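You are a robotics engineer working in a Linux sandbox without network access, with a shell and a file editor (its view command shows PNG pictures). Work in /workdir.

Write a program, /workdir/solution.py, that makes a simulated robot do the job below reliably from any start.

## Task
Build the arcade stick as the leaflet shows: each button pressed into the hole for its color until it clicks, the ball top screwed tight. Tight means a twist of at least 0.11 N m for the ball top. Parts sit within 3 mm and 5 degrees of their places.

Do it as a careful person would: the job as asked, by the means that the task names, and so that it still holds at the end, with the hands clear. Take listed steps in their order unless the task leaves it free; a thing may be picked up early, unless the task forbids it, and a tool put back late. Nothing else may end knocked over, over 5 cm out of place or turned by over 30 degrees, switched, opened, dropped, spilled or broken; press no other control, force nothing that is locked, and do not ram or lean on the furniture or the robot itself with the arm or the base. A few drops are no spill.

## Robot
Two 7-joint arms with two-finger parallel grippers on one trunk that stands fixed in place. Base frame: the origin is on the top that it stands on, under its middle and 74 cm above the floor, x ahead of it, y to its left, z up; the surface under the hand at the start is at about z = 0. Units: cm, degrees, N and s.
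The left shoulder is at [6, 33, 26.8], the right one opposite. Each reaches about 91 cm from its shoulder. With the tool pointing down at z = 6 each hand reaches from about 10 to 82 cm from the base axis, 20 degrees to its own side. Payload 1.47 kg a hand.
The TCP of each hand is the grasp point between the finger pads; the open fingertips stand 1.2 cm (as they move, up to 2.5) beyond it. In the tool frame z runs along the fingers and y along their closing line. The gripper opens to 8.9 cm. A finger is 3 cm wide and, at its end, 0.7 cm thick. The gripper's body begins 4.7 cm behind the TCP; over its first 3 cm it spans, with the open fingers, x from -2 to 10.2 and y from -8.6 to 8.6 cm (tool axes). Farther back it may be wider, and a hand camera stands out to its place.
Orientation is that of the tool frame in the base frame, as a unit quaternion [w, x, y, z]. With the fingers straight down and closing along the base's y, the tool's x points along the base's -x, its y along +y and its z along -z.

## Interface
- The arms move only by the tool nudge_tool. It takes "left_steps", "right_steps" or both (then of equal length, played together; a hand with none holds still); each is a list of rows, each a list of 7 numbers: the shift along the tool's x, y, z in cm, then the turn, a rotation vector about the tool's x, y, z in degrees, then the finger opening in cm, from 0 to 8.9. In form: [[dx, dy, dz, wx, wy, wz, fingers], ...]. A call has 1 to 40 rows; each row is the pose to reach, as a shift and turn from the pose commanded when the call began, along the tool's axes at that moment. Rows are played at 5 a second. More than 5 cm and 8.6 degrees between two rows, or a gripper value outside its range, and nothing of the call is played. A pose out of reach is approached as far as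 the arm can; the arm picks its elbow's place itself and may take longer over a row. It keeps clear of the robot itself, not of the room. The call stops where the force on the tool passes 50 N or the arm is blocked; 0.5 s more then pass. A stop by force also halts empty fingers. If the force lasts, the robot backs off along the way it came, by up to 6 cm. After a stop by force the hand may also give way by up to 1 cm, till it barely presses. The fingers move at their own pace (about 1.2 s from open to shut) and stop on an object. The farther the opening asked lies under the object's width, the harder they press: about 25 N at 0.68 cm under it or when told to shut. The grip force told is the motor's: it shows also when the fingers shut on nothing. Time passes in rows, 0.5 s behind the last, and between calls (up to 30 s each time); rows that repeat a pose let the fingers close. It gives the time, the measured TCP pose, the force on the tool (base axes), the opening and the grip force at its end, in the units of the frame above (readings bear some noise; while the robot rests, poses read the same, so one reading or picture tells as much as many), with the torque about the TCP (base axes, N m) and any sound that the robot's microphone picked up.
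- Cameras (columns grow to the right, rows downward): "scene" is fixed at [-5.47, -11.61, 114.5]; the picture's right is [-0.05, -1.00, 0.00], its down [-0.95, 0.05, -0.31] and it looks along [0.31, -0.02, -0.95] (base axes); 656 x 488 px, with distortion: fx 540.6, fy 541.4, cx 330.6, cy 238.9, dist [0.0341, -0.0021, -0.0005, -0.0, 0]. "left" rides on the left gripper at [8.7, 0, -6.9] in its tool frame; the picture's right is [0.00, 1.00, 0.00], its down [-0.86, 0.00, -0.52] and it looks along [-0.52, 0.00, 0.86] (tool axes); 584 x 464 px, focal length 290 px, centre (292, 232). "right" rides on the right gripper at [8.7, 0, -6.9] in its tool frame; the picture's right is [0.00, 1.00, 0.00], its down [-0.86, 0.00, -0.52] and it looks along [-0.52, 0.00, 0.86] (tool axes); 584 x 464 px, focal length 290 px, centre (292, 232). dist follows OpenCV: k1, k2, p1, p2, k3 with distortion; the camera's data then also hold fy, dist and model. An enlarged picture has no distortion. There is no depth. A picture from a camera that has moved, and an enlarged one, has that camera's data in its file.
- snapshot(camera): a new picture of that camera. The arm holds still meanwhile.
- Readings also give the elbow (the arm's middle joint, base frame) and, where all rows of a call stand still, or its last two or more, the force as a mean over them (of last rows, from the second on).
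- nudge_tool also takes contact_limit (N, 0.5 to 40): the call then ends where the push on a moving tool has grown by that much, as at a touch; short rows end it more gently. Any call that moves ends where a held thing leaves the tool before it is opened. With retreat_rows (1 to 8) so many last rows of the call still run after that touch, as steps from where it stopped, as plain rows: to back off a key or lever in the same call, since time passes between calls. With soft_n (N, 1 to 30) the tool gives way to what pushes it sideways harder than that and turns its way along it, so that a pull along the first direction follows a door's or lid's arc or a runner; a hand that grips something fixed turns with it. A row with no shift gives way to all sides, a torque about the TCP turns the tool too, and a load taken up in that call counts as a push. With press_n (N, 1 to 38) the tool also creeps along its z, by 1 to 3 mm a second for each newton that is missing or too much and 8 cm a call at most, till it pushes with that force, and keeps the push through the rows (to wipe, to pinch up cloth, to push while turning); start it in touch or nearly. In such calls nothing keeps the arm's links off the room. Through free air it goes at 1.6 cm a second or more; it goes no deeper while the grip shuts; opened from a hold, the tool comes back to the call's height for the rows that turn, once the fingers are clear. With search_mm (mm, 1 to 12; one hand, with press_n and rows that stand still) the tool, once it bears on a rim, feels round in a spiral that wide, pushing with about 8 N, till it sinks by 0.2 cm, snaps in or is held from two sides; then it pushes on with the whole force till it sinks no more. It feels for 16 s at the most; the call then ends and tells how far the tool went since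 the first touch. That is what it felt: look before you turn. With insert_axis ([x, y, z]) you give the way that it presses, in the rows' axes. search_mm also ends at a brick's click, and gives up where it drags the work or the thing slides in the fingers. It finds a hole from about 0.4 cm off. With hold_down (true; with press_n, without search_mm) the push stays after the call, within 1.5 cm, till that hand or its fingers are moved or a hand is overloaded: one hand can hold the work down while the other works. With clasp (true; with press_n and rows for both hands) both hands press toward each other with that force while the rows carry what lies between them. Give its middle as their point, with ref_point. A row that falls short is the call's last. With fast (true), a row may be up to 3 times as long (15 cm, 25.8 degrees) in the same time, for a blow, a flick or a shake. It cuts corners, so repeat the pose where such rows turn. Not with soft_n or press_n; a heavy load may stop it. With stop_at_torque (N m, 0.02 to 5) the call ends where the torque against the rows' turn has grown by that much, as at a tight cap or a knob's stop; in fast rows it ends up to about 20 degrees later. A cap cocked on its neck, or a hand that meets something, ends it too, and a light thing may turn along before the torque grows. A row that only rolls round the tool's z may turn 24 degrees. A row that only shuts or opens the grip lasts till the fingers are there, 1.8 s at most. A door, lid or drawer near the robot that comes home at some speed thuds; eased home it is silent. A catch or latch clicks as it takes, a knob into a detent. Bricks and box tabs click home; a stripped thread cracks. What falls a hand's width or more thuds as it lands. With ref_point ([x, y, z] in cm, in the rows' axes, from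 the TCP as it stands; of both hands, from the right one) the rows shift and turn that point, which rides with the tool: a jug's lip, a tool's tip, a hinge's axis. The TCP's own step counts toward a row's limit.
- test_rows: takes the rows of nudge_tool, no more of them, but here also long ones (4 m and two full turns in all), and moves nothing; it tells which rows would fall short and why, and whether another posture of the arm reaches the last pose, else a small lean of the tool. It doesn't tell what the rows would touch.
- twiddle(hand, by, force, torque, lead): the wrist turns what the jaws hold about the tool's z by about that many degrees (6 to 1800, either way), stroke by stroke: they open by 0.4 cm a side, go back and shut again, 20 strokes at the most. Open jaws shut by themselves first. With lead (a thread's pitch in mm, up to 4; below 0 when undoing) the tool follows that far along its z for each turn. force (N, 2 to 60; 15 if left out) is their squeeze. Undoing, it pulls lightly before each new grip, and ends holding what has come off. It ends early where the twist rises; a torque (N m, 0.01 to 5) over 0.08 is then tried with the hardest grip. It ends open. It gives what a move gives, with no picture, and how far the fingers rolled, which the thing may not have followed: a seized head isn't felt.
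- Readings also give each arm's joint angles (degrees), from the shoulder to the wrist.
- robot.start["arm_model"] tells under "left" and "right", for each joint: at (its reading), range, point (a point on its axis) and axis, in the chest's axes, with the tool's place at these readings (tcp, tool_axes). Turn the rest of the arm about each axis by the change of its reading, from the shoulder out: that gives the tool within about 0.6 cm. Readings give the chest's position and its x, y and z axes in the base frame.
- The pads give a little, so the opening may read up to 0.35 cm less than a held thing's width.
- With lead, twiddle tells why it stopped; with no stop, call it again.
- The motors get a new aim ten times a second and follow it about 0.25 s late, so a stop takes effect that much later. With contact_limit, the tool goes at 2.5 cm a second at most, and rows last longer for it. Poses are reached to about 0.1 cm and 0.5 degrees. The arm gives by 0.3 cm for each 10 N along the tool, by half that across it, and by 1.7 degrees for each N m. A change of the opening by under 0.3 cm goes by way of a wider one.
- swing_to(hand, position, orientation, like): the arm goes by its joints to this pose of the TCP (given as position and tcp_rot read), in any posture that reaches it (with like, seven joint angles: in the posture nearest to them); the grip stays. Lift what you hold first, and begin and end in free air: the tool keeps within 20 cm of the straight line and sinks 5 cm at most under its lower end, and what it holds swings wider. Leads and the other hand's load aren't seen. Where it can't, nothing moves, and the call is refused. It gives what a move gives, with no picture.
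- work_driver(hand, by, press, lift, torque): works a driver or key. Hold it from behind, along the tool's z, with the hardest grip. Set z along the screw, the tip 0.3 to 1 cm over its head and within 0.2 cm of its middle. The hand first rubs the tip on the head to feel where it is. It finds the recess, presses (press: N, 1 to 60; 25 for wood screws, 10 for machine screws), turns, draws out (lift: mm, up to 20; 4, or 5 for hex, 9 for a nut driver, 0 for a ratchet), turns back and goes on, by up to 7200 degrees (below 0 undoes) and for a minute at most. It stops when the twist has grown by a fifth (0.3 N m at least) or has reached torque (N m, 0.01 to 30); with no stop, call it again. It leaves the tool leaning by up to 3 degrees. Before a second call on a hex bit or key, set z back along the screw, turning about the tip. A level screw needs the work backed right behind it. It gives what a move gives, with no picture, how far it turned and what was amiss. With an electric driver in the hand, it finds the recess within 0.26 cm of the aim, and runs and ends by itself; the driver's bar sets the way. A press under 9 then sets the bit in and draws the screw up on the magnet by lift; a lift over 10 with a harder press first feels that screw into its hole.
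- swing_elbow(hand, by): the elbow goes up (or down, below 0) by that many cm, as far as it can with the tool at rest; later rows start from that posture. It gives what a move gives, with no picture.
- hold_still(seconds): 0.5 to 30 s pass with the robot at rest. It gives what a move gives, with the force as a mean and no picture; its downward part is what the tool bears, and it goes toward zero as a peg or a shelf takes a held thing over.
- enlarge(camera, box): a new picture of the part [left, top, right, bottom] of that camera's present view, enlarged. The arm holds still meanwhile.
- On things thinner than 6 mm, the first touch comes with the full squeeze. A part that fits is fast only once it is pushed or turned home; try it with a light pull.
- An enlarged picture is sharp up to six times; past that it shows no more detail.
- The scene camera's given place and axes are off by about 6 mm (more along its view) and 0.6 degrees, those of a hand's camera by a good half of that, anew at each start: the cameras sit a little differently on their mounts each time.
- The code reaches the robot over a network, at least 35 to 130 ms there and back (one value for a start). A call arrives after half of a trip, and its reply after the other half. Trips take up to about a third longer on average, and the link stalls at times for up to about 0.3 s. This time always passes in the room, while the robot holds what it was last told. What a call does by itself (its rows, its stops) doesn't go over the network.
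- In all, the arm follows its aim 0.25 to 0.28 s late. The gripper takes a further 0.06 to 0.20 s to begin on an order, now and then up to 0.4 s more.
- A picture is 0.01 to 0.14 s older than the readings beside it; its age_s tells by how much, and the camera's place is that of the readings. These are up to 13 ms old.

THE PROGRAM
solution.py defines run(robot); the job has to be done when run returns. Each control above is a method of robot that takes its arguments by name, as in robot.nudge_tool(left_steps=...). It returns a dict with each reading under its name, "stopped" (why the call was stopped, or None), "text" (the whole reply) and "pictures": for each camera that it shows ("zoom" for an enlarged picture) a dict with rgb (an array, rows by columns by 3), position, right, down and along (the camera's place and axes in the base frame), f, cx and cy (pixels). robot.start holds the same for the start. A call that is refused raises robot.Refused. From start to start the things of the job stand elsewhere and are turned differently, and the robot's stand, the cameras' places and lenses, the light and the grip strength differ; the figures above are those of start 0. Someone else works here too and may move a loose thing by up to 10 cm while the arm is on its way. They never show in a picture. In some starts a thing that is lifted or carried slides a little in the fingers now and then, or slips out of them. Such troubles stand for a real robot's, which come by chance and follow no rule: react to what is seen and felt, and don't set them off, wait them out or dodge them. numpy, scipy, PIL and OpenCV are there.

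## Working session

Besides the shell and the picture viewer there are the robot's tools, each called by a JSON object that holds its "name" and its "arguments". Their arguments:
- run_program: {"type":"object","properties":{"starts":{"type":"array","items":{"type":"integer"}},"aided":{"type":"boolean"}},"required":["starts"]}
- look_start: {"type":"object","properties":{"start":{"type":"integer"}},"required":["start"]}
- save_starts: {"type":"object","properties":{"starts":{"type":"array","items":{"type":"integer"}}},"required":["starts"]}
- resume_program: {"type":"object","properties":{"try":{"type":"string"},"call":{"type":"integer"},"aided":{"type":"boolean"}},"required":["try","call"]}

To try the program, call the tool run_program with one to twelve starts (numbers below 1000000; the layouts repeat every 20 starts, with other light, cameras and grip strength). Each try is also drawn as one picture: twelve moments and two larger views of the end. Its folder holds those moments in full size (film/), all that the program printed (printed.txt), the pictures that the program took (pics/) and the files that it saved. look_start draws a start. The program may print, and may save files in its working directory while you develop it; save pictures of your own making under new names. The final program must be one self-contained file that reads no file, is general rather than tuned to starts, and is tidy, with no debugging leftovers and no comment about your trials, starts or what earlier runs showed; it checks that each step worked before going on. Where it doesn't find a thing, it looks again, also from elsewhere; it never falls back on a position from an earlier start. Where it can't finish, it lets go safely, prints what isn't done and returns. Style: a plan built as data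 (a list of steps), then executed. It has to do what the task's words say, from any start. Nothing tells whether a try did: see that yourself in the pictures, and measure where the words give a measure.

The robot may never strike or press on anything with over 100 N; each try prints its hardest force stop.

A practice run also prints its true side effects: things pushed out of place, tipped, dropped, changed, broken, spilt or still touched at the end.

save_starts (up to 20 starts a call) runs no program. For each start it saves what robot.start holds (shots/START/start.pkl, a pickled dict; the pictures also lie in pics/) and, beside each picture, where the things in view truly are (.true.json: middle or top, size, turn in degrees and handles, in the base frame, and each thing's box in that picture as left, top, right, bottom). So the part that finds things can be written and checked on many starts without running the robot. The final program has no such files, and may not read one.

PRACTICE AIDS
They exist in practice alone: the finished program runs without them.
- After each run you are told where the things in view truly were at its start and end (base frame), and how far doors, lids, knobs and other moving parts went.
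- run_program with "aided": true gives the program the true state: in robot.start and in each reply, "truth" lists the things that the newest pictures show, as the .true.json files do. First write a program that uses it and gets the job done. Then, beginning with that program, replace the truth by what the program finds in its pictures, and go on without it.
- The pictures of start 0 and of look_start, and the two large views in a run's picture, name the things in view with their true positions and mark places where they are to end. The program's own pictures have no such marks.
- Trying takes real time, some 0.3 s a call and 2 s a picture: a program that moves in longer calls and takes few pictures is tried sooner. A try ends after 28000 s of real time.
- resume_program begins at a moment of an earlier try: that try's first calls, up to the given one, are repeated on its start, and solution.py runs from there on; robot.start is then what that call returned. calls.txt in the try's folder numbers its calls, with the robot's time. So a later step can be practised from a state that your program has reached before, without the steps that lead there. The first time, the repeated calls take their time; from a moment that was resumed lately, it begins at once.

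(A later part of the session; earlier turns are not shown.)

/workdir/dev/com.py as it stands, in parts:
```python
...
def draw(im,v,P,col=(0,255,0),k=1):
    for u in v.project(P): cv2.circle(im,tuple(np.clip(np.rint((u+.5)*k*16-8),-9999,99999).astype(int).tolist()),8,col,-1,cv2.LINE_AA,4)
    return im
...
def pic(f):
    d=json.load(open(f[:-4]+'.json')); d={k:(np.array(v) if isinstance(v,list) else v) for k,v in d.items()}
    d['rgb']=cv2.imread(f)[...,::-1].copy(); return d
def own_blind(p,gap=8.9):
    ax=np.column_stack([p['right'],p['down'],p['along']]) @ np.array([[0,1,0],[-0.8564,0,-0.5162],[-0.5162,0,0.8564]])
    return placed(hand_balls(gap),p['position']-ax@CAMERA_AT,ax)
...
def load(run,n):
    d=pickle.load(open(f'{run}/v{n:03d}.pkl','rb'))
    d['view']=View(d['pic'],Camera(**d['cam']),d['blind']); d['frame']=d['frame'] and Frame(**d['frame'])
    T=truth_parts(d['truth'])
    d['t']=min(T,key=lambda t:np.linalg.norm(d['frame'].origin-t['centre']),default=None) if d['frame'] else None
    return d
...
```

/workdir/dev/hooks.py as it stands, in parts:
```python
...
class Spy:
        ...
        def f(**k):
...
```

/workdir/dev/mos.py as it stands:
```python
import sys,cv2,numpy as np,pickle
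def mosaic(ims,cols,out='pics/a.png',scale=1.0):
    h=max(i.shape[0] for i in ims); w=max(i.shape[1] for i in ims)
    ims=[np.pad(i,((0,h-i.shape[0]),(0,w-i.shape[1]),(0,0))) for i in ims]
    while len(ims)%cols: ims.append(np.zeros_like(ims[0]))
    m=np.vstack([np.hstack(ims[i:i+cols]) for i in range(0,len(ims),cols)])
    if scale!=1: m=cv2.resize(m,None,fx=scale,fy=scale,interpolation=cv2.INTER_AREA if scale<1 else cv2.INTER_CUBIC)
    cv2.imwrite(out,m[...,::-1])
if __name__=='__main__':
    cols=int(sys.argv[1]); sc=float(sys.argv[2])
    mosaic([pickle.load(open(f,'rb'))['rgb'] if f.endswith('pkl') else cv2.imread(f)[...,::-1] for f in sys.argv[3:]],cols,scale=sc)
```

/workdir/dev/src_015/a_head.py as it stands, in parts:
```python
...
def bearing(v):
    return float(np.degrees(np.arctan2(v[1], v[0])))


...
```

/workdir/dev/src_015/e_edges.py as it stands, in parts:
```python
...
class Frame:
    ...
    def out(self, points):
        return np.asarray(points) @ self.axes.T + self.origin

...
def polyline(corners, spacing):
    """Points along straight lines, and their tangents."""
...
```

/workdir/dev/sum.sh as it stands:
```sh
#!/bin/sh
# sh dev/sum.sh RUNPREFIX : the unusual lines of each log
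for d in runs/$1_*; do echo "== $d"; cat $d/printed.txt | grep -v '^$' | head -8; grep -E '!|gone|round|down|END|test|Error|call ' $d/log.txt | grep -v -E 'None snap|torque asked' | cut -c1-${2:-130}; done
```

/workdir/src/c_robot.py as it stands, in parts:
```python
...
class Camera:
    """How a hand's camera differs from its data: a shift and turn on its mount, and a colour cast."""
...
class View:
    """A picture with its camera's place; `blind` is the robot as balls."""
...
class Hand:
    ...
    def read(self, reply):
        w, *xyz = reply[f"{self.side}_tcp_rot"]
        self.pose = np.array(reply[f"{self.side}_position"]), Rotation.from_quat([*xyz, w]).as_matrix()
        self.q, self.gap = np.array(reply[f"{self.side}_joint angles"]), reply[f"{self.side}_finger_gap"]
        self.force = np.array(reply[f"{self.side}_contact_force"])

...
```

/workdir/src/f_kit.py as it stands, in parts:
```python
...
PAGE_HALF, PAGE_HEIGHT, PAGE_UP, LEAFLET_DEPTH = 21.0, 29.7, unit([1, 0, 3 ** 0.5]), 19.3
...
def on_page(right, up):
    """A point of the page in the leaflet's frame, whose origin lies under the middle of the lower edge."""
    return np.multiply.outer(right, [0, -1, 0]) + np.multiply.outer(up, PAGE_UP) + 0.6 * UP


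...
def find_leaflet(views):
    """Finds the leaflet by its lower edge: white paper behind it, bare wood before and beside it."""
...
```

{"name": "run_program", "arguments": {"starts": [67,63,72,44,46,48,57,41], "aided": true}}

```text
start 67: the program ran to its end; ended at 961 s after 578 calls; force stops 0; side effects: none; picture: runs/018_start67/film.png
truly, at the start (base frame, cm): arcade stick case middle [31.5, -20.0, 4.7], turned -90.0 degrees; dust washer middle [31.5, 1.5, 1.9], turned -90.0 degrees; shaft cover middle [45.0, -1.6, 1.3], turned 79.0 degrees; ball top middle [18.4, 4.9, 1.7], turned -142.0 degrees; big teal button middle [16.4, -30.2, 1.4], turned 146.0 degrees; big orange button middle [12.2, -49.2, 1.4], turned 68.0 degrees; big yellow button middle [35.8, -57.2, 2.3], turned -14.0 degrees; big purple button middle [43.4, -44.6, 1.4], turned -103.0 degrees; big yellow button middle [16.4, -17.4, 1.4], turned -119.0 degrees; big purple button middle [45.4, -55.7, 1.4], turned 76.0 degrees; big teal button middle [34.4, -64.5, 1.4], turned 130.0 degrees; big orange button middle [18.6, -62.9, 1.4], turned -161.0 degrees; small white button middle [44.4, 6.9, 1.4], turned 34.0 degrees; small red button middle [44.8, -6.4, 1.4], turned -170.0 degrees; small green button middle [11.4, 10.4, 1.4], turned -102.0 degrees; small white button middle [16.1, 20.2, 1.4], turned 50.0 degrees
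truly, at the end (base frame, cm): arcade stick case middle [31.5, -20.0, 4.7], turned -90.0 degrees; dust washer middle [30.3, -11.5, 5.7], turned 41.0 degrees; shaft cover middle [30.3, -11.5, 7.1], turned 75.0 degrees; ball top middle [30.3, -11.5, 10.0], turned 107.0 degrees; big teal button middle [31.9, -19.4, 5.0], turned 82.0 degrees; big orange button middle [28.4, -31.1, 5.0], turned -153.0 degrees; big yellow button middle [33.2, -27.2, 5.0], turned 41.0 degrees; big purple button middle [32.6, -31.1, 5.0], turned 124.0 degrees; big yellow button middle [27.7, -19.4, 5.0], turned 106.0 degrees; big purple button middle [29.0, -23.3, 5.0], turned 61.0 degrees; big teal button middle [29.0, -27.2, 5.0], turned -124.0 degrees; big orange button middle [33.2, -23.3, 5.0], turned -123.0 degrees; small white button middle [38.2, -31.1, 5.0], turned 141.0 degrees; small red button middle [38.2, -23.3, 5.0], turned 162.0 degrees; small green button middle [38.2, -27.2, 5.0], turned -41.0 degrees; small white button middle [38.2, -19.4, 5.0], turned -86.0 degrees

start 63: the program ran to its end; ended at 2312 s after 1379 calls; force stops 0; side effects: wash dish was pushed out of place; picture: runs/018_start63/film.png
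truly, at the start (base frame, cm): arcade stick case middle [31.5, 0.0, 4.7], turned -90.0 degrees; dust washer middle [31.5, 21.5, 1.9], turned -90.0 degrees; shaft cover middle [16.7, 15.0, 1.3], turned -135.0 degrees; ball top middle [43.7, 29.2, 1.7], turned -1.0 degrees; big teal button middle [23.9, -37.6, 2.3], turned -138.0 degrees; big orange button middle [15.4, 3.1, 1.4], turned -93.0 degrees; big yellow button middle [52.0, -24.1, 1.4], turned -124.0 degrees; big purple button middle [37.1, -46.9, 1.4], turned 60.0 degrees; big yellow button middle [24.6, -43.6, 1.4], turned -17.0 degrees; big purple button middle [49.2, -30.2, 1.4], turned -98.0 degrees; big teal button middle [37.7, -36.7, 2.3], turned -154.0 degrees; big orange button middle [31.5, -34.5, 2.3], turned -90.0 degrees; small white button middle [29.8, 43.0, 1.4], turned 86.0 degrees; small red button middle [16.3, 28.6, 1.4], turned 61.0 degrees; small green button middle [20.8, 43.8, 1.4], turned -75.0 degrees; small white button middle [19.0, 15.3, 1.3], turned 125.0 degrees
truly, at the end (base frame, cm): arcade stick case middle [32.4, -3.3, 4.7], turned -74.0 degrees; dust washer middle [30.5, 21.5, 1.9], turned -89.0 degrees; shaft cover middle [16.7, 15.0, 1.3], turned -135.0 degrees; big teal button middle [31.9, -10.9, 5.0], turned -49.0 degrees; big orange button middle [34.9, -6.0, 5.0], turned -169.0 degrees; big yellow button middle [35.9, -9.8, 5.0], turned -85.0 degrees; big purple button middle [30.8, -7.2, 5.0], turned -139.0 degrees; big yellow button middle [28.5, -3.8, 5.0], turned -107.0 degrees; big purple button middle [36.4, -13.7, 5.0], turned 116.0 degrees; big teal button middle [32.6, -2.6, 5.0], turned -154.0 degrees; big orange button middle [32.4, -14.8,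 5.0], turned -104.0 degrees; small white button middle [38.6, -0.9, 5.0], turned -77.0 degrees; small red button middle [39.7, -4.7, 5.0], turned 32.0 degrees; small green button middle [40.8, -8.4, 5.0], turned 61.0 degrees; small white button middle [41.8, -12.2, 5.0], turned 167.0 degrees
Not done: dust washer on the shaft: it has moved
Not done: shaft cover on the shaft: the part under it is not on
Not done: ball top screwed tight: the part under it is not on

start 72: the program ran to its end; ended at 1077 s after 645 calls; force stops 0; side effects: none; picture: runs/018_start72/film.png
truly, at the start (base frame, cm): arcade stick case middle [31.5, 0.0, 4.7], turned -90.0 degrees; dust washer middle [31.5, 21.5, 1.9], turned -90.0 degrees; shaft cover middle [19.9, 21.3, 0.7], turned -87.0 degrees; ball top middle [16.9, 33.1, 1.7], turned 47.0 degrees; big teal button middle [33.1, -46.3, 1.4], turned -109.0 degrees; big orange button middle [40.3, -43.3, 1.4], turned -141.0 degrees; big yellow button middle [15.6, -4.8, 1.4], turned -82.0 degrees; big purple button middle [39.0, -23.5, 2.3], turned 117.0 degrees; big purple button middle [51.8, -27.2, 1.4], turned -164.0 degrees; big teal button middle [37.7, -32.0, 2.3], turned -20.0 degrees; big orange button middle [47.1, -39.5, 1.4], turned -40.0 degrees; small white button middle [15.7, 6.4, 1.4], turned -70.0 degrees; small red button middle [46.5, 32.1, 1.4], turned -39.0 degrees; small green button middle [14.5, 22.3, 1.4], turned -8.0 degrees; small white button middle [23.3, 45.2, 1.4], turned 148.0 degrees; leaflet middle [59.5, 5.6, 13.3], turned -87.0 degrees
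truly, at the end (base frame, cm): arcade stick case middle [31.5, 0.0, 4.7], turned -90.0 degrees; dust washer middle [30.3, 8.5, 5.7], turned 77.0 degrees; shaft cover middle [30.3, 8.5, 7.1], turned 144.0 degrees; ball top middle [30.3, 8.5, 10.0], turned -46.0 degrees; big teal button middle [31.9, 0.6, 5.0], turned 25.0 degrees; big orange button middle [28.4, -11.1, 5.0], turned -114.0 degrees; big yellow button middle [27.7, 0.6, 5.0], turned -126.0 degrees; big purple button middle [32.6, -11.1, 5.0], turned 146.0 degrees; big yellow button middle [33.2, -7.2, 5.0], turned -5.0 degrees; big purple button middle [29.0, -3.3, 5.0], turned -146.0 degrees; big teal button middle [29.0, -7.2, 5.0], turned 128.0 degrees; big orange button middle [33.2, -3.3, 5.0], turned 20.0 degrees; small white button middle [38.2, -11.1, 5.0], turned -117.0 degrees; small red button middle [38.2, -3.3, 5.0], turned -66.0 degrees; small green button middle [38.2, -7.2, 5.0], turned 125.0 degrees; small white button middle [38.2, 0.6, 5.0], turned -107.0 degrees

start 44: the program ran to its end; ended at 998 s after 604 calls; force stops 0; side effects: none; picture: runs/018_start44/film.png
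truly, at the start (base frame, cm): arcade stick case middle [26.5, -15.0, 4.7], turned -90.0 degrees; dust washer middle [26.5, 6.5, 1.9], turned -90.0 degrees; shaft cover middle [19.0, 26.2, 1.3], turned 71.0 degrees; ball top middle [33.0, 6.5, 3.0], turned -90.0 degrees; big teal button middle [12.4, -56.1, 1.4], turned -65.0 degrees; big orange button middle [20.0, -36.5, 2.3], turned -90.0 degrees; big yellow button middle [32.8, -51.0, 2.3], turned -163.0 degrees; big purple button middle [35.6, -61.4, 1.4], turned 171.0 degrees; big yellow button middle [43.4, -47.3, 1.4], turned -155.0 degrees; big purple button middle [8.3, -49.9, 1.4], turned -52.0 degrees; big teal button middle [43.1, -55.4, 1.4], turned 2.0 degrees; big orange button middle [33.2, -40.9, 2.3], turned -122.0 degrees; small white button middle [38.9, 19.6, 1.4], turned -164.0 degrees; small red button middle [47.0, 12.9, 1.4], turned -76.0 degrees; small green button middle [13.6, 21.3, 1.4], turned 129.0 degrees; small white button middle [20.2, 31.9, 1.4], turned -56.0 degrees
truly, at the end (base frame, cm): arcade stick case middle [26.5, -15.0, 4.7], turned -90.0 degrees; dust washer middle [25.2, -6.5, 5.7], turned 179.0 degrees; shaft cover middle [25.3, -6.5, 7.1], turned -5.0 degrees; ball top middle [25.3, -6.5, 10.0], turned 150.0 degrees; big teal button middle [24.0, -22.2, 5.0], turned 54.0 degrees; big orange button middle [23.4, -26.1, 5.0], turned -79.0 degrees; big yellow button middle [22.7, -14.4, 5.0], turned 154.0 degrees; big purple button middle [24.0, -18.3, 5.0], turned -20.0 degrees; big yellow button middle [28.2, -22.2, 5.0], turned -63.0 degrees; big purple button middle [27.6, -26.1, 5.0], turned 79.0 degrees; big teal button middle [26.9, -14.4, 5.0], turned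 121.0 degrees; big orange button middle [28.2, -18.3, 5.0], turned -34.0 degrees; small white button middle [33.2, -14.4, 5.0], turned 42.0 degrees; small red button middle [33.2, -18.3, 5.0], turned -169.0 degrees; small green button middle [33.2, -22.2, 5.0], turned -94.0 degrees; small white button middle [33.2, -26.1, 5.0], turned 63.0 degrees

start 46: the program ran to its end; ended at 955 s after 613 calls; force stops 0; side effects: none; picture: runs/018_start46/film.png
truly, at the start (base frame, cm): arcade stick case middle [31.5, 20.0, 4.7], turned -90.0 degrees; dust washer middle [31.5, 41.5, 1.9], turned -90.0 degrees; shaft cover middle [21.5, 62.6, 1.3], turned -76.0 degrees; ball top middle [17.7, 45.8, 1.7], turned -127.0 degrees; big teal button middle [49.1, -2.8, 1.4], turned -83.0 degrees; big orange button middle [12.8, 10.0, 1.4], turned 88.0 degrees; big yellow button middle [14.6, -3.7, 1.4], turned 133.0 degrees; big purple button middle [55.5, -6.5, 1.4], turned 124.0 degrees; big yellow button middle [34.4, -25.6, 1.4], turned -71.0 degrees; big purple button middle [38.0, -8.0, 2.3], turned -90.0 degrees; big teal button middle [28.9, -15.4, 2.3], turned -41.0 degrees; small white button middle [16.8, 58.8, 1.4], turned 87.0 degrees; small red button middle [44.5, 37.6, 1.4], turned 117.0 degrees; small green button middle [34.0, 63.5, 1.4], turned -84.0 degrees; small white button middle [44.7, 52.7, 1.4], turned 58.0 degrees; stick parts board middle [31.5, 48.0, 1.2], turned -90.0 degrees
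truly, at the end (base frame, cm): arcade stick case middle [31.5, 20.0, 4.7], turned -90.0 degrees; dust washer middle [30.3, 28.5, 5.7], turned 166.0 degrees; shaft cover middle [30.3, 28.5, 7.1], turned -162.0 degrees; ball top middle [30.3, 28.5, 10.0], turned 123.0 degrees; big yellow button middle [27.7, 20.6, 5.0], turned -131.0 degrees; big purple button middle [29.0, 16.7, 5.0], turned -17.0 degrees; big teal button middle [31.9, 20.6, 5.0], turned -57.0 degrees; big orange button middle [33.2, 16.7, 5.0], turned -176.0 degrees; small white button middle [38.2, 20.6, 5.0], turned 163.0 degrees; small red button middle [38.2, 16.7, 5.0], turned 89.0 degrees

start 48: the program ran to its end; ended at 1009 s after 610 calls; force stops 0; side effects: none; picture: runs/018_start48/film.png
truly, at the start (base frame, cm): arcade stick case middle [31.5, 0.0, 4.7], turned -90.0 degrees; dust washer middle [31.8, 20.9, 1.9], turned -91.0 degrees; shaft cover middle [45.1, 16.3, 1.3], turned -25.0 degrees; ball top middle [38.3, 20.8, 3.0], turned -91.0 degrees; big teal button middle [9.3, -17.6, 1.4], turned 6.0 degrees; big orange button middle [40.8, -39.8, 1.4], turned 34.0 degrees; big yellow button middle [50.2, -26.9, 1.4], turned 42.0 degrees; big purple button middle [39.0, -23.0, 2.3], turned -133.0 degrees; big yellow button middle [16.1, -30.1, 1.4], turned 150.0 degrees; big purple button middle [41.0, -29.6, 2.3], turned 55.0 degrees; big teal button middle [18.2, -42.8, 1.4], turned 4.0 degrees; big orange button middle [27.7, -44.1, 1.4], turned 172.0 degrees; small white button middle [18.1, 32.3, 1.4], turned 81.0 degrees; small red button middle [24.7, 41.9, 1.4], turned 46.0 degrees; small green button middle [47.5, 25.7, 1.4], turned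 164.0 degrees; small white button middle [9.2, 21.8, 1.4], turned 106.0 degrees
truly, at the end (base frame, cm): arcade stick case middle [31.5, 0.0, 4.7], turned -90.0 degrees; dust washer middle [30.3, 8.5, 5.7], turned -56.0 degrees; shaft cover middle [30.3, 8.5, 7.1], turned -10.0 degrees; ball top middle [30.3, 8.5, 10.0], turned 115.0 degrees; big teal button middle [29.0, -7.2, 5.0], turned 49.0 degrees; big orange button middle [28.4, -11.1, 5.0], turned 61.0 degrees; big yellow button middle [27.7, 0.6, 5.0], turned 116.0 degrees; big purple button middle [29.0, -3.3, 5.0], turned -69.0 degrees; big yellow button middle [33.2, -7.2, 5.0], turned -150.0 degrees; big purple button middle [32.6, -11.1, 5.0], turned 69.0 degrees; big teal button middle [31.9, 0.6, 5.0], turned -11.0 degrees; big orange button middle [33.2, -3.3, 5.0], turned -38.0 degrees; small white button middle [38.2, -11.1, 5.0], turned -162.0 degrees; small red button middle [38.2, -3.3, 5.0], turned 151.0 degrees; small green button middle [38.2, -7.2, 5.0], turned 78.0 degrees; small white button middle [38.2, 0.6, 5.0], turned 58.0 degrees

start 57: the program ran to its end; ended at 1057 s after 646 calls; force stops 0; side effects: none; picture: runs/018_start57/film.png
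truly, at the start (base frame, cm): arcade stick case middle [31.5, 0.0, 4.7], turned -90.0 degrees; dust washer middle [31.5, 21.5, 1.9], turned -90.0 degrees; shaft cover middle [17.8, 15.8, 1.3], turned 46.0 degrees; ball top middle [16.7, 21.3, 1.7], turned -55.0 degrees; big teal button middle [49.2, -28.2, 1.4], turned 175.0 degrees; big orange button middle [16.7, 0.3, 1.4], turned -32.0 degrees; big yellow button middle [32.8, -33.6, 2.3], turned 65.0 degrees; big purple button middle [46.8, -35.7, 1.4], turned 160.0 degrees; big purple button middle [22.0, -46.5, 1.4], turned -91.0 degrees; big teal button middle [36.9, -44.6, 1.4], turned 178.0 degrees; big orange button middle [14.2, -25.6, 1.4], turned -18.0 degrees; small white button middle [18.0, 34.0, 1.4], turned -171.0 degrees; small red button middle [36.5, 44.4, 1.4], turned -124.0 degrees; small green button middle [47.9, 26.5, 1.4], turned 24.0 degrees; small white button middle [46.4, 32.3, 1.4], turned 30.0 degrees; leaflet middle [57.4, -0.1, 13.3], turned -91.0 degrees
truly, at the end (base frame, cm): arcade stick case middle [31.5, 0.0, 4.7], turned -90.0 degrees; dust washer middle [30.3, 8.5, 5.7], turned 148.0 degrees; shaft cover middle [30.3, 8.5, 7.1], turned 19.0 degrees; ball top middle [30.3, 8.5, 10.0], turned -120.0 degrees; big teal button middle [29.0, -7.2, 5.0], turned -33.0 degrees; big orange button middle [33.2, -3.3, 5.0], turned -78.0 degrees; big yellow button middle [27.7, 0.6, 5.0], turned -27.0 degrees; big purple button middle [29.0, -3.3, 5.0], turned 131.0 degrees; big yellow button middle [33.2, -7.2, 5.0], turned 161.0 degrees; big purple button middle [32.6, -11.1, 5.0], turned -34.0 degrees; big teal button middle [31.9, 0.6, 5.0], turned -73.0 degrees; big orange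 button middle [28.4, -11.1, 5.0], turned -35.0 degrees; small white button middle [38.2, -11.1, 5.0], turned -48.0 degrees; small red button middle [38.2, -3.3, 5.0], turned 145.0 degrees; small green button middle [38.2, -7.2, 5.0], turned -16.0 degrees; small white button middle [38.2, 0.6, 5.0], turned 132.0 degrees

start 41: the program ran to its end; ended at 1693 s after 969 calls; force stops 0; side effects: none; picture: runs/018_start41/film.png
truly, at the start (base frame, cm): arcade stick case middle [26.5, -15.0, 4.7], turned -90.0 degrees; dust washer middle [26.5, 6.5, 1.9], turned -90.0 degrees; shaft cover middle [38.3, 12.7, 0.7], turned -91.0 degrees; ball top middle [12.4, 1.5, 1.7], turned -155.0 degrees; big teal button middle [26.5, -43.0, 2.3], turned -90.0 degrees; big yellow button middle [36.2, -54.4, 1.8], turned 35.0 degrees; big purple button middle [42.6, -55.6, 1.4], turned -142.0 degrees; big yellow button middle [38.0, -45.9, 1.8], turned 98.0 degrees; big purple button middle [8.1, -58.0, 1.4], turned 165.0 degrees; big teal button middle [8.4, -44.7, 1.4], turned 146.0 degrees; big orange button middle [27.8, -56.1, 1.6], turned 176.0 degrees; small white button middle [8.4, 11.2, 1.4], turned -96.0 degrees; small red button middle [26.5, 13.0, 2.3], turned -90.0 degrees; small green button middle [12.8, -6.3, 1.4], turned -144.0 degrees; small white button middle [41.8, 18.2, 1.4], turned 99.0 degrees; leaflet middle [54.2, -15.2, 13.3], turned -85.0 degrees
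truly, at the end (base frame, cm): arcade stick case middle [26.5, -15.0, 4.7], turned -90.0 degrees; dust washer middle [25.3, -6.5, 5.7], turned -89.0 degrees; shaft cover middle [25.3, -6.5, 7.1], turned -28.0 degrees; ball top middle [25.3, -6.5, 10.0], turned -98.0 degrees; big teal button middle [26.9, -14.4, 5.0], turned 3.0 degrees; big orange button middle [23.4, -26.1, 5.0], turned -125.0 degrees; big yellow button middle [28.2, -22.2, 5.0], turned -146.0 degrees; big purple button middle [27.6, -26.1, 5.0], turned -84.0 degrees; big yellow button middle [22.7, -14.4, 5.0], turned 72.0 degrees; big purple button middle [24.0, -18.3, 5.0], turned 161.0 degrees; big teal button middle [24.0, -22.2, 5.0], turned -95.0 degrees; big orange button middle [28.2, -18.3, 5.0], turned -132.0 degrees; small white button middle [33.2, -26.1, 5.0], turned -94.0 degrees; small red button middle [33.2, -18.3, 5.0], turned -170.0 degrees; small green button middle [7.7, -2.4, 1.4], turned -143.0 degrees; small white button middle [33.2, -14.4, 5.0], turned -117.0 degrees
Not done: green small button in hole 3: none is to be found within reach
```

```bash
cd /workdir; sh dev/sum.sh 018_start63 170 2>/dev/null | head -5; grep -n -E '!|gone|round|down|END|test|Error|call |refused| in hole|shaft$|ready' runs/018_start63/log.txt | grep -v 'None snap' | cut -c1-190 | head -90
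```

```text
== runs/018_start63_*
1:96/49 ready [31.47 -0.01 -0.  ] 14 [-0.14  0.39  0.03  0.07  0.3   0.21] [-0.14  0.06 -0.22 -0.24 -0.23 -0.28] 
2:96/49 white small button in hole 1 
4:100/53   ! no pose for it is in reach 
10:126/71   ! the case is not where it was 
11:172/93   round [37.98 -2.56 -0.  ] 0.99 0.55 [('white', array([ 49.23, -60.38,   1.4 ]), 1.0), ('red', array([ 61.42, -15.95,   1.4 ]), 1.0), ('purple', array([ 53.98, -14.55,   1.4 ]), 1
19:205/115 red small button in hole 2 
25:254/142   down [ 37.2 -24.    0.9] 0 lean -15 [ 0.08 -0.02  0.06] [0.1 0.  0.3] right [ 11.8  -7.1  -0.4 162.8  37.6  21.6  81.5] 
37:298/178 green small button in hole 3 
49:360/214 white small button in hole 4 
56:487/283   round [32.32 -3.32  0.  ] 0.9 0.44 [('red', array([41.33, 29.54,  1.4 ]), 1.0), ('white', array([44.36, 59.34,  1.4 ]), 1.0), ('white', array([-6.35, 18.06,  1.4 ]), 1.0), ('whi
58:495/289     refused swing_to it found no way there; nothing moved 
60:510/298   gone white [ -5.74 -10.21   1.4 ] 
61:524/304   gone white [-4.25 33.59  1.4 ] 
63:554/318   gone white [44.36 59.34  1.4 ] 
64:636/356   round [32.33 -3.31  0.  ] 0.93 0.45 [] 
66:644/363     refused swing_to it found no way there; nothing moved 
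67:645/365     refused swing_to it found no way there; nothing moved 
68:647/368     refused swing_to it found no way there; nothing moved 
69:648/370     refused swing_to it found no way there; nothing moved 
70:649/372     refused swing_to it found no way there; nothing moved 
71:652/374     refused swing_to it found no way there; nothing moved 
72:658/378   gone white [ -4.13 -33.22   1.4 ] 
73:660/381     refused swing_to it found no way there; nothing moved 
80:707/411   down [51.6 -4.8  0. ] 70 lean 40 [ 0.07  0.01 -0.09] [-0.4 -0.3  1. ] left [  29.    32.6    2.2  113.5   73.1   33.8 -122.8] 
86:741/437   down [56.4 -0.   0. ] 0 lean 60 [ 1.04 -0.33  2.31] [ 0.1 -0.6 -1. ] left [ 22.5  45.3   1.5 129.2 -21.4 -56.5  -0.2] 
87:744/438   down [56.4 -0.   0. ] 0 lean 60 [ 1.38 -0.48  2.82] [-0.4  0.5  0.4] left [ 22.7  46.3   1.6 128.5 -20.6 -59.   -1.3] 
88:745/439   ! something is in the way of putting it down 
89:748/442     refused swing_to it found no way there; nothing moved 
90:750/444     refused swing_to it found no way there; nothing moved 
92:759/452   down [ 63.6 -12.    0. ] 0 lean 55 [ 0.08 -0.01 -0.11] [0.5 0.3 0.3] left [ 31.7  54.4   2.  101.4 -17.4 -31.7   6.5] 
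104:802/487 teal big button in hole 5 
116:853/523 orange big button in hole 6 
128:895/557 yellow big button in hole 7 
140:937/590 purple big button in hole 8 
152:979/622 yellow big button in hole 9 
164:1020/655 purple big button in hole 10 
176:1060/687 teal big button in hole 11 
188:1099/719 orange big button in hole 12 
204:1166/769   gone white [38.17 61.35  1.4 ] 
205:1176/774   gone white [-6.42  6.93  1.4 ] 
206:1257/813   round [32.32 -3.32  0.  ] 0.77 0.44 [('orange', array([ 32.31, -12.99,   7.  ]), 1.0), ('white', array([ -4.47, -33.65,   1.4 ]), 1.0), ('white', array([25.56, 59.89,  1.4 ]),
211:1306/834   ! the fingers could not lift it 
214:1326/848   gone white [-6.26 35.5   1.4 ] 
216:1351/861   gone white [ -4.47 -33.65   1.4 ] 
217:1438/900   round [32.33 -3.32  0.  ] 0.84 0.45 [('teal', array([32.7 , -9.12,  7.  ]), 1.0), ('purple', array([32.05, -5.52,  7.  ]), 1.0), ('white', array([ 1.1 , 70.23,  1.4 ]), 1.0), 
220:1457/910   ! no pose for it is in reach 
222:1476/914   ! no pose for it is in reach 
224:1498/918   ! no pose for it is in reach 
228:1547/934   ! no pose for it is in reach 
235:1697/1002   round [32.32 -3.33 -0.  ] 0.83 0.44 [('white', array([34.96, 59.54,  1.4 ]), 1.0), ('orange', array([73.84, -3.55,  1.4 ]), 1.0), ('purple', array([ 61.82, -61.12,   1.4 ]), 
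236:1711/1008   gone white [34.96 59.54  1.4 ] 
237:1715/1011   gone white [-4.26 33.61  1.4 ] 
241:1835/1067   round [32.34 -3.32 -0.  ] 0.84 0.44 [('white', array([ 49.4 , -60.47,   1.4 ]), 1.0)] 
253:1987/1154   round [32.33 -3.32  0.  ] 0.82 0.44 [('white', array([-5.74, 48.26,  1.4 ]), 1.0), ('white', array([ 4.36, 59.62,  1.4 ]), 1.0), ('white', array([25.93, 59.7 ,  1.4 ]), 1.0),
254:1999/1159   gone white [ 4.36 59.62  1.4 ] 
255:2003/1162   gone white [-5.74 48.26  1.4 ] 
256:2007/1165   gone white [34.98 59.53  1.4 ] 
257:2016/1170   gone white [-5.81  9.78  1.4 ] 
259:2106/1214   round [32.34 -3.31  0.  ] 0.76 0.44 [] 
263:2132/1230   ! the fingers met something on their way to it 
266:2145/1241   ! it has moved 
267:2150/1245   gone white [22.09 33.03  1.4 ] 
271:2166/1258     call nudge_tool stopped in row 4 (left hand): the held thing left the tool; the commanded pose is now the measured one None 
272:2166/1258   ! the fingers met something on their way to it 
276:2185/1272   ! the fingers met something on their way to it 
280:2200/1286   ! the fingers met something on their way to it 
283:2212/1297   ! it has moved 
286:2225/1308   ! it has moved 
289:2238/1319   ! it has moved 
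293:2253/1333   ! the fingers met something on their way to it 
297:2266/1347   ! the fingers met something on their way to it 
301:2282/1361   ! the fingers met something on their way to it 
304:2304/1375   ! it has moved 
305:2312/1379 END real 3495 cpu 439 
```

View /workdir/runs/018_start63/film.png

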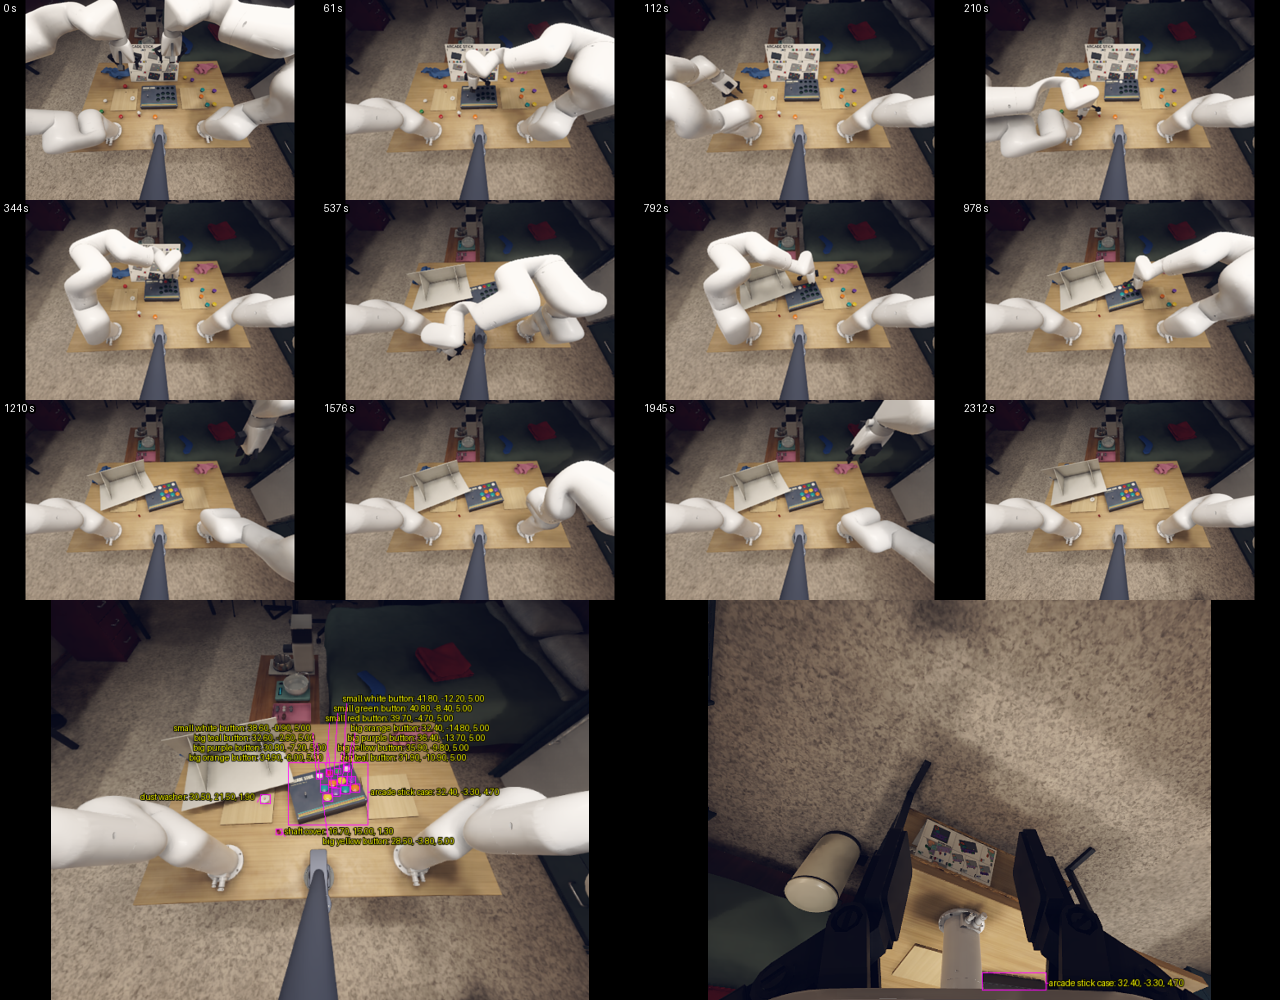

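```bash
cd /workdir && sed -n 1,57p runs/018_start63/log.txt | cut -c1-260; awk '{print}' runs/018_start63/calls.txt | sed -n 214,260p | cut -c1-200
```

```text
96/49 ready [31.47 -0.01 -0.  ] 14 [-0.14  0.39  0.03  0.07  0.3   0.21] [-0.14  0.06 -0.22 -0.24 -0.23 -0.28] 
96/49 white small button in hole 1 
100/53   examine white [18.9  15.18  1.4 ] small button white 0.87 tilt 83 ERR [0.08 0.03 0.03] small white button T83 #1
100/53   ! no pose for it is in reach 
108/57   examine white [29.68 42.68  1.4 ] small button white 0.82 tilt 0 ERR [ 0.07 -0.07 -0.02] small white button T0 #2
114/63   again [0.01 0.01 0.03] 0.83 tilt 0 ERR [ 0.08 -0.05  0.  ] small white button T0 #3
117/65   pick left 1.0 lean 0 [ 0.03  0.01 -0.02] [-23.8 -15.7   1.4 171.4   1.1  24.3   6.7] 
120/66   grip 2.69 [ 0.04  0.01 -0.  ] 
126/71   case [ 0.14  0.08 -0.  ] 0.12 
126/71   ! the case is not where it was 
172/93   round [37.98 -2.56 -0.  ] 0.99 0.55 [('white', array([ 49.23, -60.38,   1.4 ]), 1.0), ('red', array([ 61.42, -15.95,   1.4 ]), 1.0), ('purple', array([ 53.98, -14.55,   1.4 ]), 1.0), ('red', array([ 67.08, -11.96,   1.4 ]), 1.0), ('white', array([44.4
187/101   case [0.09 0.   0.01] 1.0 
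187/102   load [-0.02 -0.06 -0.02] 0.5 0.76 0.77 2.69 tilt 1 ERR [ 0.04 -0.02  0.  ] small white button T1 #4
189/104   case [ 0.08 -0.01  0.01] 1.0 
189/105   load [-0.01 -0.06 -0.05] 0.6 0.78 0.79 2.69 tilt 0 ERR [ 0.03 -0.07 -0.03] small white button T0 #5
194/107   lead 0.9 0.87 False [-0.04  0.01 -0.87] [  38.8   20.6    3.4  115.6   -1.3   43.8 -106.9] 
204/114     call nudge_tool None snap 
204/114   press -0.04 7.9 [True, False] 
205/115 red small button in hole 2 
210/120   examine red [16.39 28.62  1.4 ] small button red 0.84 tilt 0 ERR [ 0.05 -0.04 -0.05] small red button T0 #6
235/130   again [-0.1   0.03  0.06] 0.87 tilt 1 ERR [-0.05 -0.02  0.  ] small red button T0 #7
239/132   pick right 6.9 lean -15 [ 0.05 -0.05  0.01] [ 73.5  37.6   3.3 100.2  18.8  35.8 106.1] 
241/133   grip 2.71 [ 0.05 -0.05  0.  ] 
249/140   load [ 0.02  0.07 -0.04] -14.7 0.78 0.78 2.71 tilt 1 ERR [-0.09  0.   -0.02] small red button T0 #8
254/142   down [ 37.2 -24.    0.9] 0 lean -15 [ 0.08 -0.02  0.06] [0.1 0.  0.3] right [ 11.8  -7.1  -0.4 162.8  37.6  21.6  81.5] 
261/149   examine red [ 37.35 -23.93   2.32] small button red 0.9 tilt 0 ERR [-0.16 -0.04  0.01] small red button T0 #9
267/155   again [0.02 0.   0.02] 0.88 tilt 0 ERR [-0.14 -0.04  0.03] small red button T0 #10
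271/157   pick right 1.1 lean 0 [0.05 0.02 0.04] [ 14.8  -5.1   1.2 158.2   0.6  26.9 105.4] 
273/158   grip 2.72 [0.05 0.02 0.05] 
280/164   case [-0.04  0.01  0.  ] 1.0 
280/165   load [-0.05  0.1   0.02] -0.5 0.84 0.84 2.72 tilt 0 ERR [-0.12 -0.05  0.03] small red button T0 #11
282/167   case [-0.05  0.04 -0.01] 1.0 
282/168   load [-0.05  0.11  0.02] -0.3 0.8 0.79 2.72 tilt 0 ERR [-0.1  -0.01 -0.05] small red button T0 #12
287/170   lead 0.9 0.96 False [ 0.02  0.02 -0.96] [ 33.3  12.9   1.5 126.7   0.3  40.6 109.5] 
297/177     call nudge_tool None snap 
297/177   press -0.0 7.7 [False, True] 
298/178 green small button in hole 3 
309/185   examine green [20.76 43.89  1.4 ] small button green 0.86 tilt 0 ERR [ 0.05 -0.03 -0.02] small green button T0 #13
328/191   again [-0.01  0.    0.  ] 0.87 tilt 0 ERR [ 0.04 -0.03 -0.01] small green button T0 #14
332/193   pick left 6.2 lean -10 [ 0.05  0.05 -0.  ] [-38.9 -26.1  -0.5 177.    5.4  38.9  16.2] 
334/194   grip 2.73 [ 0.05  0.04 -0.  ] 
342/200   case [0.1  0.   0.01] 0.85 
342/201   load [ 0.05 -0.04 -0.1 ] -10.5 0.73 0.73 2.73 tilt 0 ERR [-0.08 -0.02  0.14] small green button T0 #15
344/203   case [ 0.09  0.01 -0.02] 0.87 
344/204   load [ 0.08 -0.   -0.04] -10.3 0.7 0.7 2.73 tilt 0 ERR [-0.03 -0.03  0.05] small green button T0 #16
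349/206   lead 0.9 0.91 False [-0.04  0.02 -0.91] [  49.6   26.     0.7  109.3  -13.3   38.7 -119.8] 
358/213     call nudge_tool None snap 
358/213   press 0.01 7.3 [True, False] 
360/214 white small button in hole 4 
365/219   examine white [31.44 21.14  2.3 ] dust washer white 0.94 tilt 0 ERR [ 0.05 -0.02 -0.04] dust washer T0 #17
379/226   examine white [ 49.23 -60.38   1.4 ] dust washer None 0.16 tilt 9 ERR [ 11.4  -12.6    0.68] big purple button T0 #18
385/230   examine white [44.94  2.14  7.  ] small button None 0.52 tilt 87 ERR [1.67 4.51 1.11] small white button T0 #19
388/234   examine white [44.97  6.55  7.  ] small button None 0.46 tilt 87 ERR [1.62 8.09 1.24] small white button T0 #20
392/238   examine white [38.62  3.44  7.  ] dust washer None 0.4 tilt 15 ERR [0.32 5.19 2.42] small white button T0 #21
398/242   examine white [45.3   6.94  7.  ] small button None 0.51 tilt 54 ERR [7.89 8.36 1.99] small white button T0 #22
487/283   round [32.32 -3.32  0.  ] 0.9 0.44 [('red', array([41.33, 29.54,  1.4 ]), 1.0), ('white', array([44.36, 59.34,  1.4 ]), 1.0), ('white', array([-6.35, 18.06,  1.4 ]), 1.0), ('white', array([ -5.74, -10.21,   1.4 ]), 1.0), ('white', array([-4.25, 33.59
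492/287   examine white [-6.42  6.93  1.4 ] small button None 0.55 tilt 143 ERR [-20.89   3.21   1.03] big orange button T0 #23
214 359.6 s nudge_tool
215 361.4 s swing_to
216 363.1 s nudge_tool
217 365.1 s swing_to
218 365.1 s snapshot
219 365.2 s enlarge
220 369.8 s swing_to
221 372.7 s swing_to
222 374.3 s nudge_tool
223 376.6 s swing_to
224 378.8 s swing_to
225 378.8 s snapshot
226 379.0 s enlarge
227 382.2 s swing_to
228 385.0 s swing_to
229 385.0 s snapshot
230 385.2 s enlarge
231 387.6 s swing_to
232 388.5 s swing_to
233 388.5 s snapshot
234 388.7 s enlarge
235 391.1 s swing_to
236 392.1 s swing_to
237 392.2 s snapshot
238 392.4 s enlarge
239 394.6 s swing_to
240 398.1 s swing_to
241 398.1 s snapshot
242 398.3 s enlarge
243 401.6 s swing_to
244 403.7 s swing_to
245 406.6 s swing_to
246 409.1 s swing_to
247 412.8 s swing_to
248 412.8 s snapshot
249 418.2 s swing_to
250 418.2 s snapshot
251 420.4 s swing_to
252 420.4 s snapshot
253 422.1 s swing_to
254 422.1 s snapshot
255 424.4 s swing_to
256 426.6 s swing_to
257 428.8 s swing_to
258 431.9 s swing_to
259 435.5 s swing_to
260 435.6 s snapshot
```

```bash
cd /workdir && python - <<'EOF'
exec(open('dev/com.py').read())
last=None
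for n in range(1,22):
    d=pickle.load(open(f'runs/018_start63/v{n:03d}.pkl','rb'))
    print(n,d['tag'],[(t['name'][:14],t.get('centre'),t.get('yaw')) for t in d['truth'] if any(k in t['name'] for k in('case','leaf','board'))])
EOF
ls runs/018_start63/film runs/018_start63/pics | grep png | head -120 | tr '\n' ' '
```

```text
1 examine [('arcade stick c', [37.7, -2.4, 4.7], -91.0)]
2 examine [('arcade stick c', [38.0, -2.5, 4.7], -91.0)]
3 again [('arcade stick c', [38.0, -2.5, 4.7], -91.0)]
4 load [('arcade stick c', [38.0, -2.5, 4.7], -91.0)]
5 load [('arcade stick c', [38.0, -2.5, 4.7], -91.0)]
6 examine [('arcade stick c', [38.0, -2.5, 4.7], -91.0)]
7 again [('arcade stick c', [38.0, -2.5, 4.7], -91.0)]
8 load [('arcade stick c', [38.0, -2.5, 4.7], -91.0)]
9 examine [('arcade stick c', [38.0, -2.5, 4.7], -91.0)]
10 again [('arcade stick c', [38.0, -2.5, 4.7], -91.0)]
11 load [('arcade stick c', [38.0, -2.5, 4.7], -91.0)]
12 load [('arcade stick c', [38.0, -2.5, 4.7], -91.0)]
13 examine [('arcade stick c', [38.0, -2.5, 4.7], -91.0)]
14 again [('arcade stick c', [38.0, -2.5, 4.7], -91.0)]
15 load [('arcade stick c', [38.0, -2.5, 4.7], -91.0)]
16 load [('arcade stick c', [38.0, -2.5, 4.7], -91.0)]
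17 examine [('arcade stick c', [38.0, -2.5, 4.7], -91.0)]
18 examine [('arcade stick c', [38.0, -2.5, 4.7], -91.0)]
19 examine [('arcade stick c', [37.5, -2.4, 4.7], -89.0)]
20 examine [('arcade stick c', [37.5, -2.4, 4.7], -89.0)]
21 examine [('arcade stick c', [32.4, -3.3, 4.7], -74.0)]
00_0s.png 01_61s.png 02_112s.png 03_210s.png 04_344s.png 05_537s.png 06_792s.png 07_978s.png 08_1210s.png 09_1576s.png 10_1945s.png 11_2312s.png 000_left.png 000_right.png 000_scene.png 008_left.png 011_left.png 013_left.png 015_left.png 024_right.png 027_right.png 029_right.png 031_right.png 037_right.png 040_right.png 044_right.png 055_left.png 059_left.png 062_left.png 066_left.png 067_zoom.png 071_left.png 072_zoom.png 078_left.png 079_zoom.png 089_left.png 097_right.png 1001_right.png 1002_zoom.png 1006_right.png 1007_zoom.png 100_right.png 1010_right.png 1011_zoom.png 1014_right.png 1015_zoom.png 1018_right.png 1019_zoom.png 1024_left.png 1025_zoom.png 1029_left.png 102_right.png 1031_left.png 1033_left.png 1035_left.png 1041_right.png 1043_right.png 1045_right.png 1047_right.png 104_right.png 1055_left.png 1058_left.png 1065_right.png 1071_left.png 1074_left.png 1080_right.png 1081_zoom.png 1084_right.png 1085_zoom.png 1088_right.png 1089_zoom.png 108_right.png 1096_left.png 1098_left.png 1100_left.png 1102_left.png 1108_right.png 1110_right.png 1112_right.png 1114_right.png 1121_left.png 1124_left.png 112_right.png 1131_right.png 1134_right.png 1135_zoom.png 1138_right.png 1139_zoom.png 1143_right.png 1144_zoom.png 1147_right.png 1148_zoom.png 1151_right.png 1152_zoom.png 1155_right.png 1156_zoom.png 1159_right.png 115_right.png 1160_zoom.png 1163_right.png 1164_zoom.png 1172_left.png 1173_zoom.png 1179_left.png 1180_zoom.png 1184_left.png 1186_left.png 1188_left.png 1190_left.png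 1196_right.png 1198_right.png 1201_right.png 1203_right.png 1210_left.png 1213_left.png 1220_right.png 1225_left.png 1228_left.png 1231_left.png 1236_left.png 
```

```bash
cd /workdir && ls runs/018_start63/pics | grep png | sort -n | sed -n 4,40p | tr '\n' ' '; python - <<'EOF'
exec(open('dev/com.py').read())
run='runs/018_start63'
fs=[f for f in sorted(glob.glob(run+'/pics/*.png'),key=lambda f:int(f.split('/')[-1].split('_')[0])) if '/000_' not in f and 'zoom' not in f]
num=lambda f:int(f.split('/')[-1].split('_')[0])
d=pickle.load(open(run+'/v001.pkl','rb')); d2=pickle.load(open(run+'/v007.pkl','rb'))
C=dict(left=Camera(**d['cam']),right=Camera(**d2['cam']))
def V(a,b): return [View(pic(f),C[f.split('_')[-1][:-4]],own_blind(pic(f),4.9)) for f in fs if a<=num(f)<=b]
for a,b in((1,31),(74,88)):
    v=V(a,b); f,s=find_leaflet(v); print(a,b,len(v),f.origin,bearing(f.axes[:,0]),s)
mosaic([x.picture['rgb'] for x in V(74,88)[:4]]+[pic(f)['rgb'] for f in fs if num(f) in (225,229)],3,scale=0.7)
EOF
```

```text
008_left.png 011_left.png 013_left.png 015_left.png 024_right.png 027_right.png 029_right.png 031_right.png 037_right.png 040_right.png 044_right.png 055_left.png 059_left.png 062_left.png 066_left.png 067_zoom.png 071_left.png 072_zoom.png 078_left.png 079_zoom.png 089_left.png 097_right.png 100_right.png 102_right.png 104_right.png 108_right.png 112_right.png 115_right.png 125_left.png 126_zoom.png 128_left.png 129_zoom.png 145_left.png 146_zoom.png 156_right.png 157_zoom.png 168_right.png 1 31 8 [49.13  3.81  0.  ] -0.6168660006335757 0.9226726293563843
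74 88 1 [33.3 20.1  0. ] -31.999999999999993 0.3058271110057831
```

View /workdir/pics/a.png

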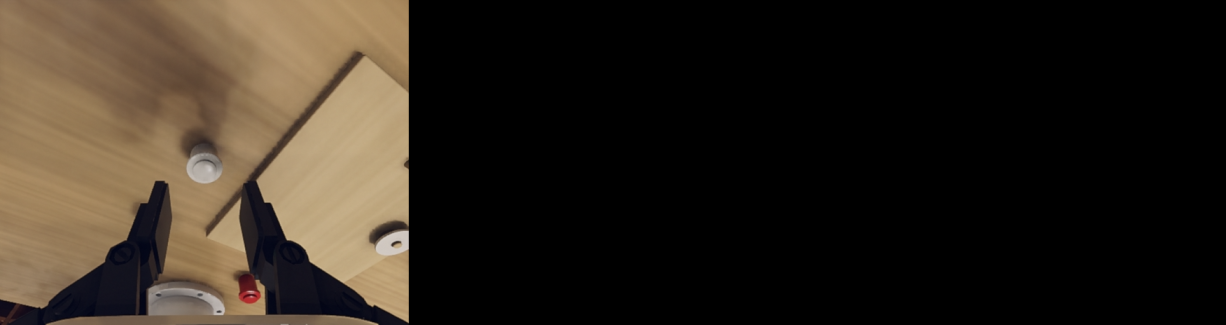

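```bash
cd /workdir && cat > dev/t21.py <<'EOF'
exec(open('dev/com.py').read())
run='runs/018_start63'
fs=[f for f in sorted(glob.glob(run+'/pics/*.png'),key=lambda f:int(f.split('/')[-1].split('_')[0])) if '/000_' not in f and 'zoom' not in f]
num=lambda f:int(f.split('/')[-1].split('_')[0])
d=pickle.load(open(run+'/v001.pkl','rb')); d2=pickle.load(open(run+'/v007.pkl','rb'))
C=dict(left=Camera(**d['cam']),right=Camera(**d2['cam']))
def V(a,b): return [View(pic(f),C[f.split('_')[-1][:-4]],own_blind(pic(f),4.9)) for f in fs if a<=num(f)<=b]
if __name__=='__main__':
  for a,b in((1,31),(97,104)):
    v=V(a,b); f,s=find_leaflet(v); print(a,b,len(v),f.origin,bearing(f.axes[:,0]),s)
  page = polyline(on_page(PAGE_HALF * np.array([-1, 1, 1, -1, -1]), PAGE_HEIGHT * np.array([0, 0, 1, 1, 0])), 0.4)
  print([num(f) for f in fs if 230<num(f)<330])
  mosaic([draw(x.picture['rgb'].copy(),x,f.out(page[0])) for x in V(97,104)]+[load(run,n)['pic']['rgb'] for n in (19,21)],3,scale=0.7)
EOF
python dev/t21.py
```

```text
1 31 8 [49.13  3.81  0.  ] -0.6168660006335757 0.9226726293563843
97 104 4 [64.89 40.11  0.  ] -45.59436512137704 0.5516489744186401
[233, 237, 253, 260, 265, 269, 273, 277, 285, 287, 289, 291, 298, 300, 302, 304, 312, 315, 323, 326]
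```

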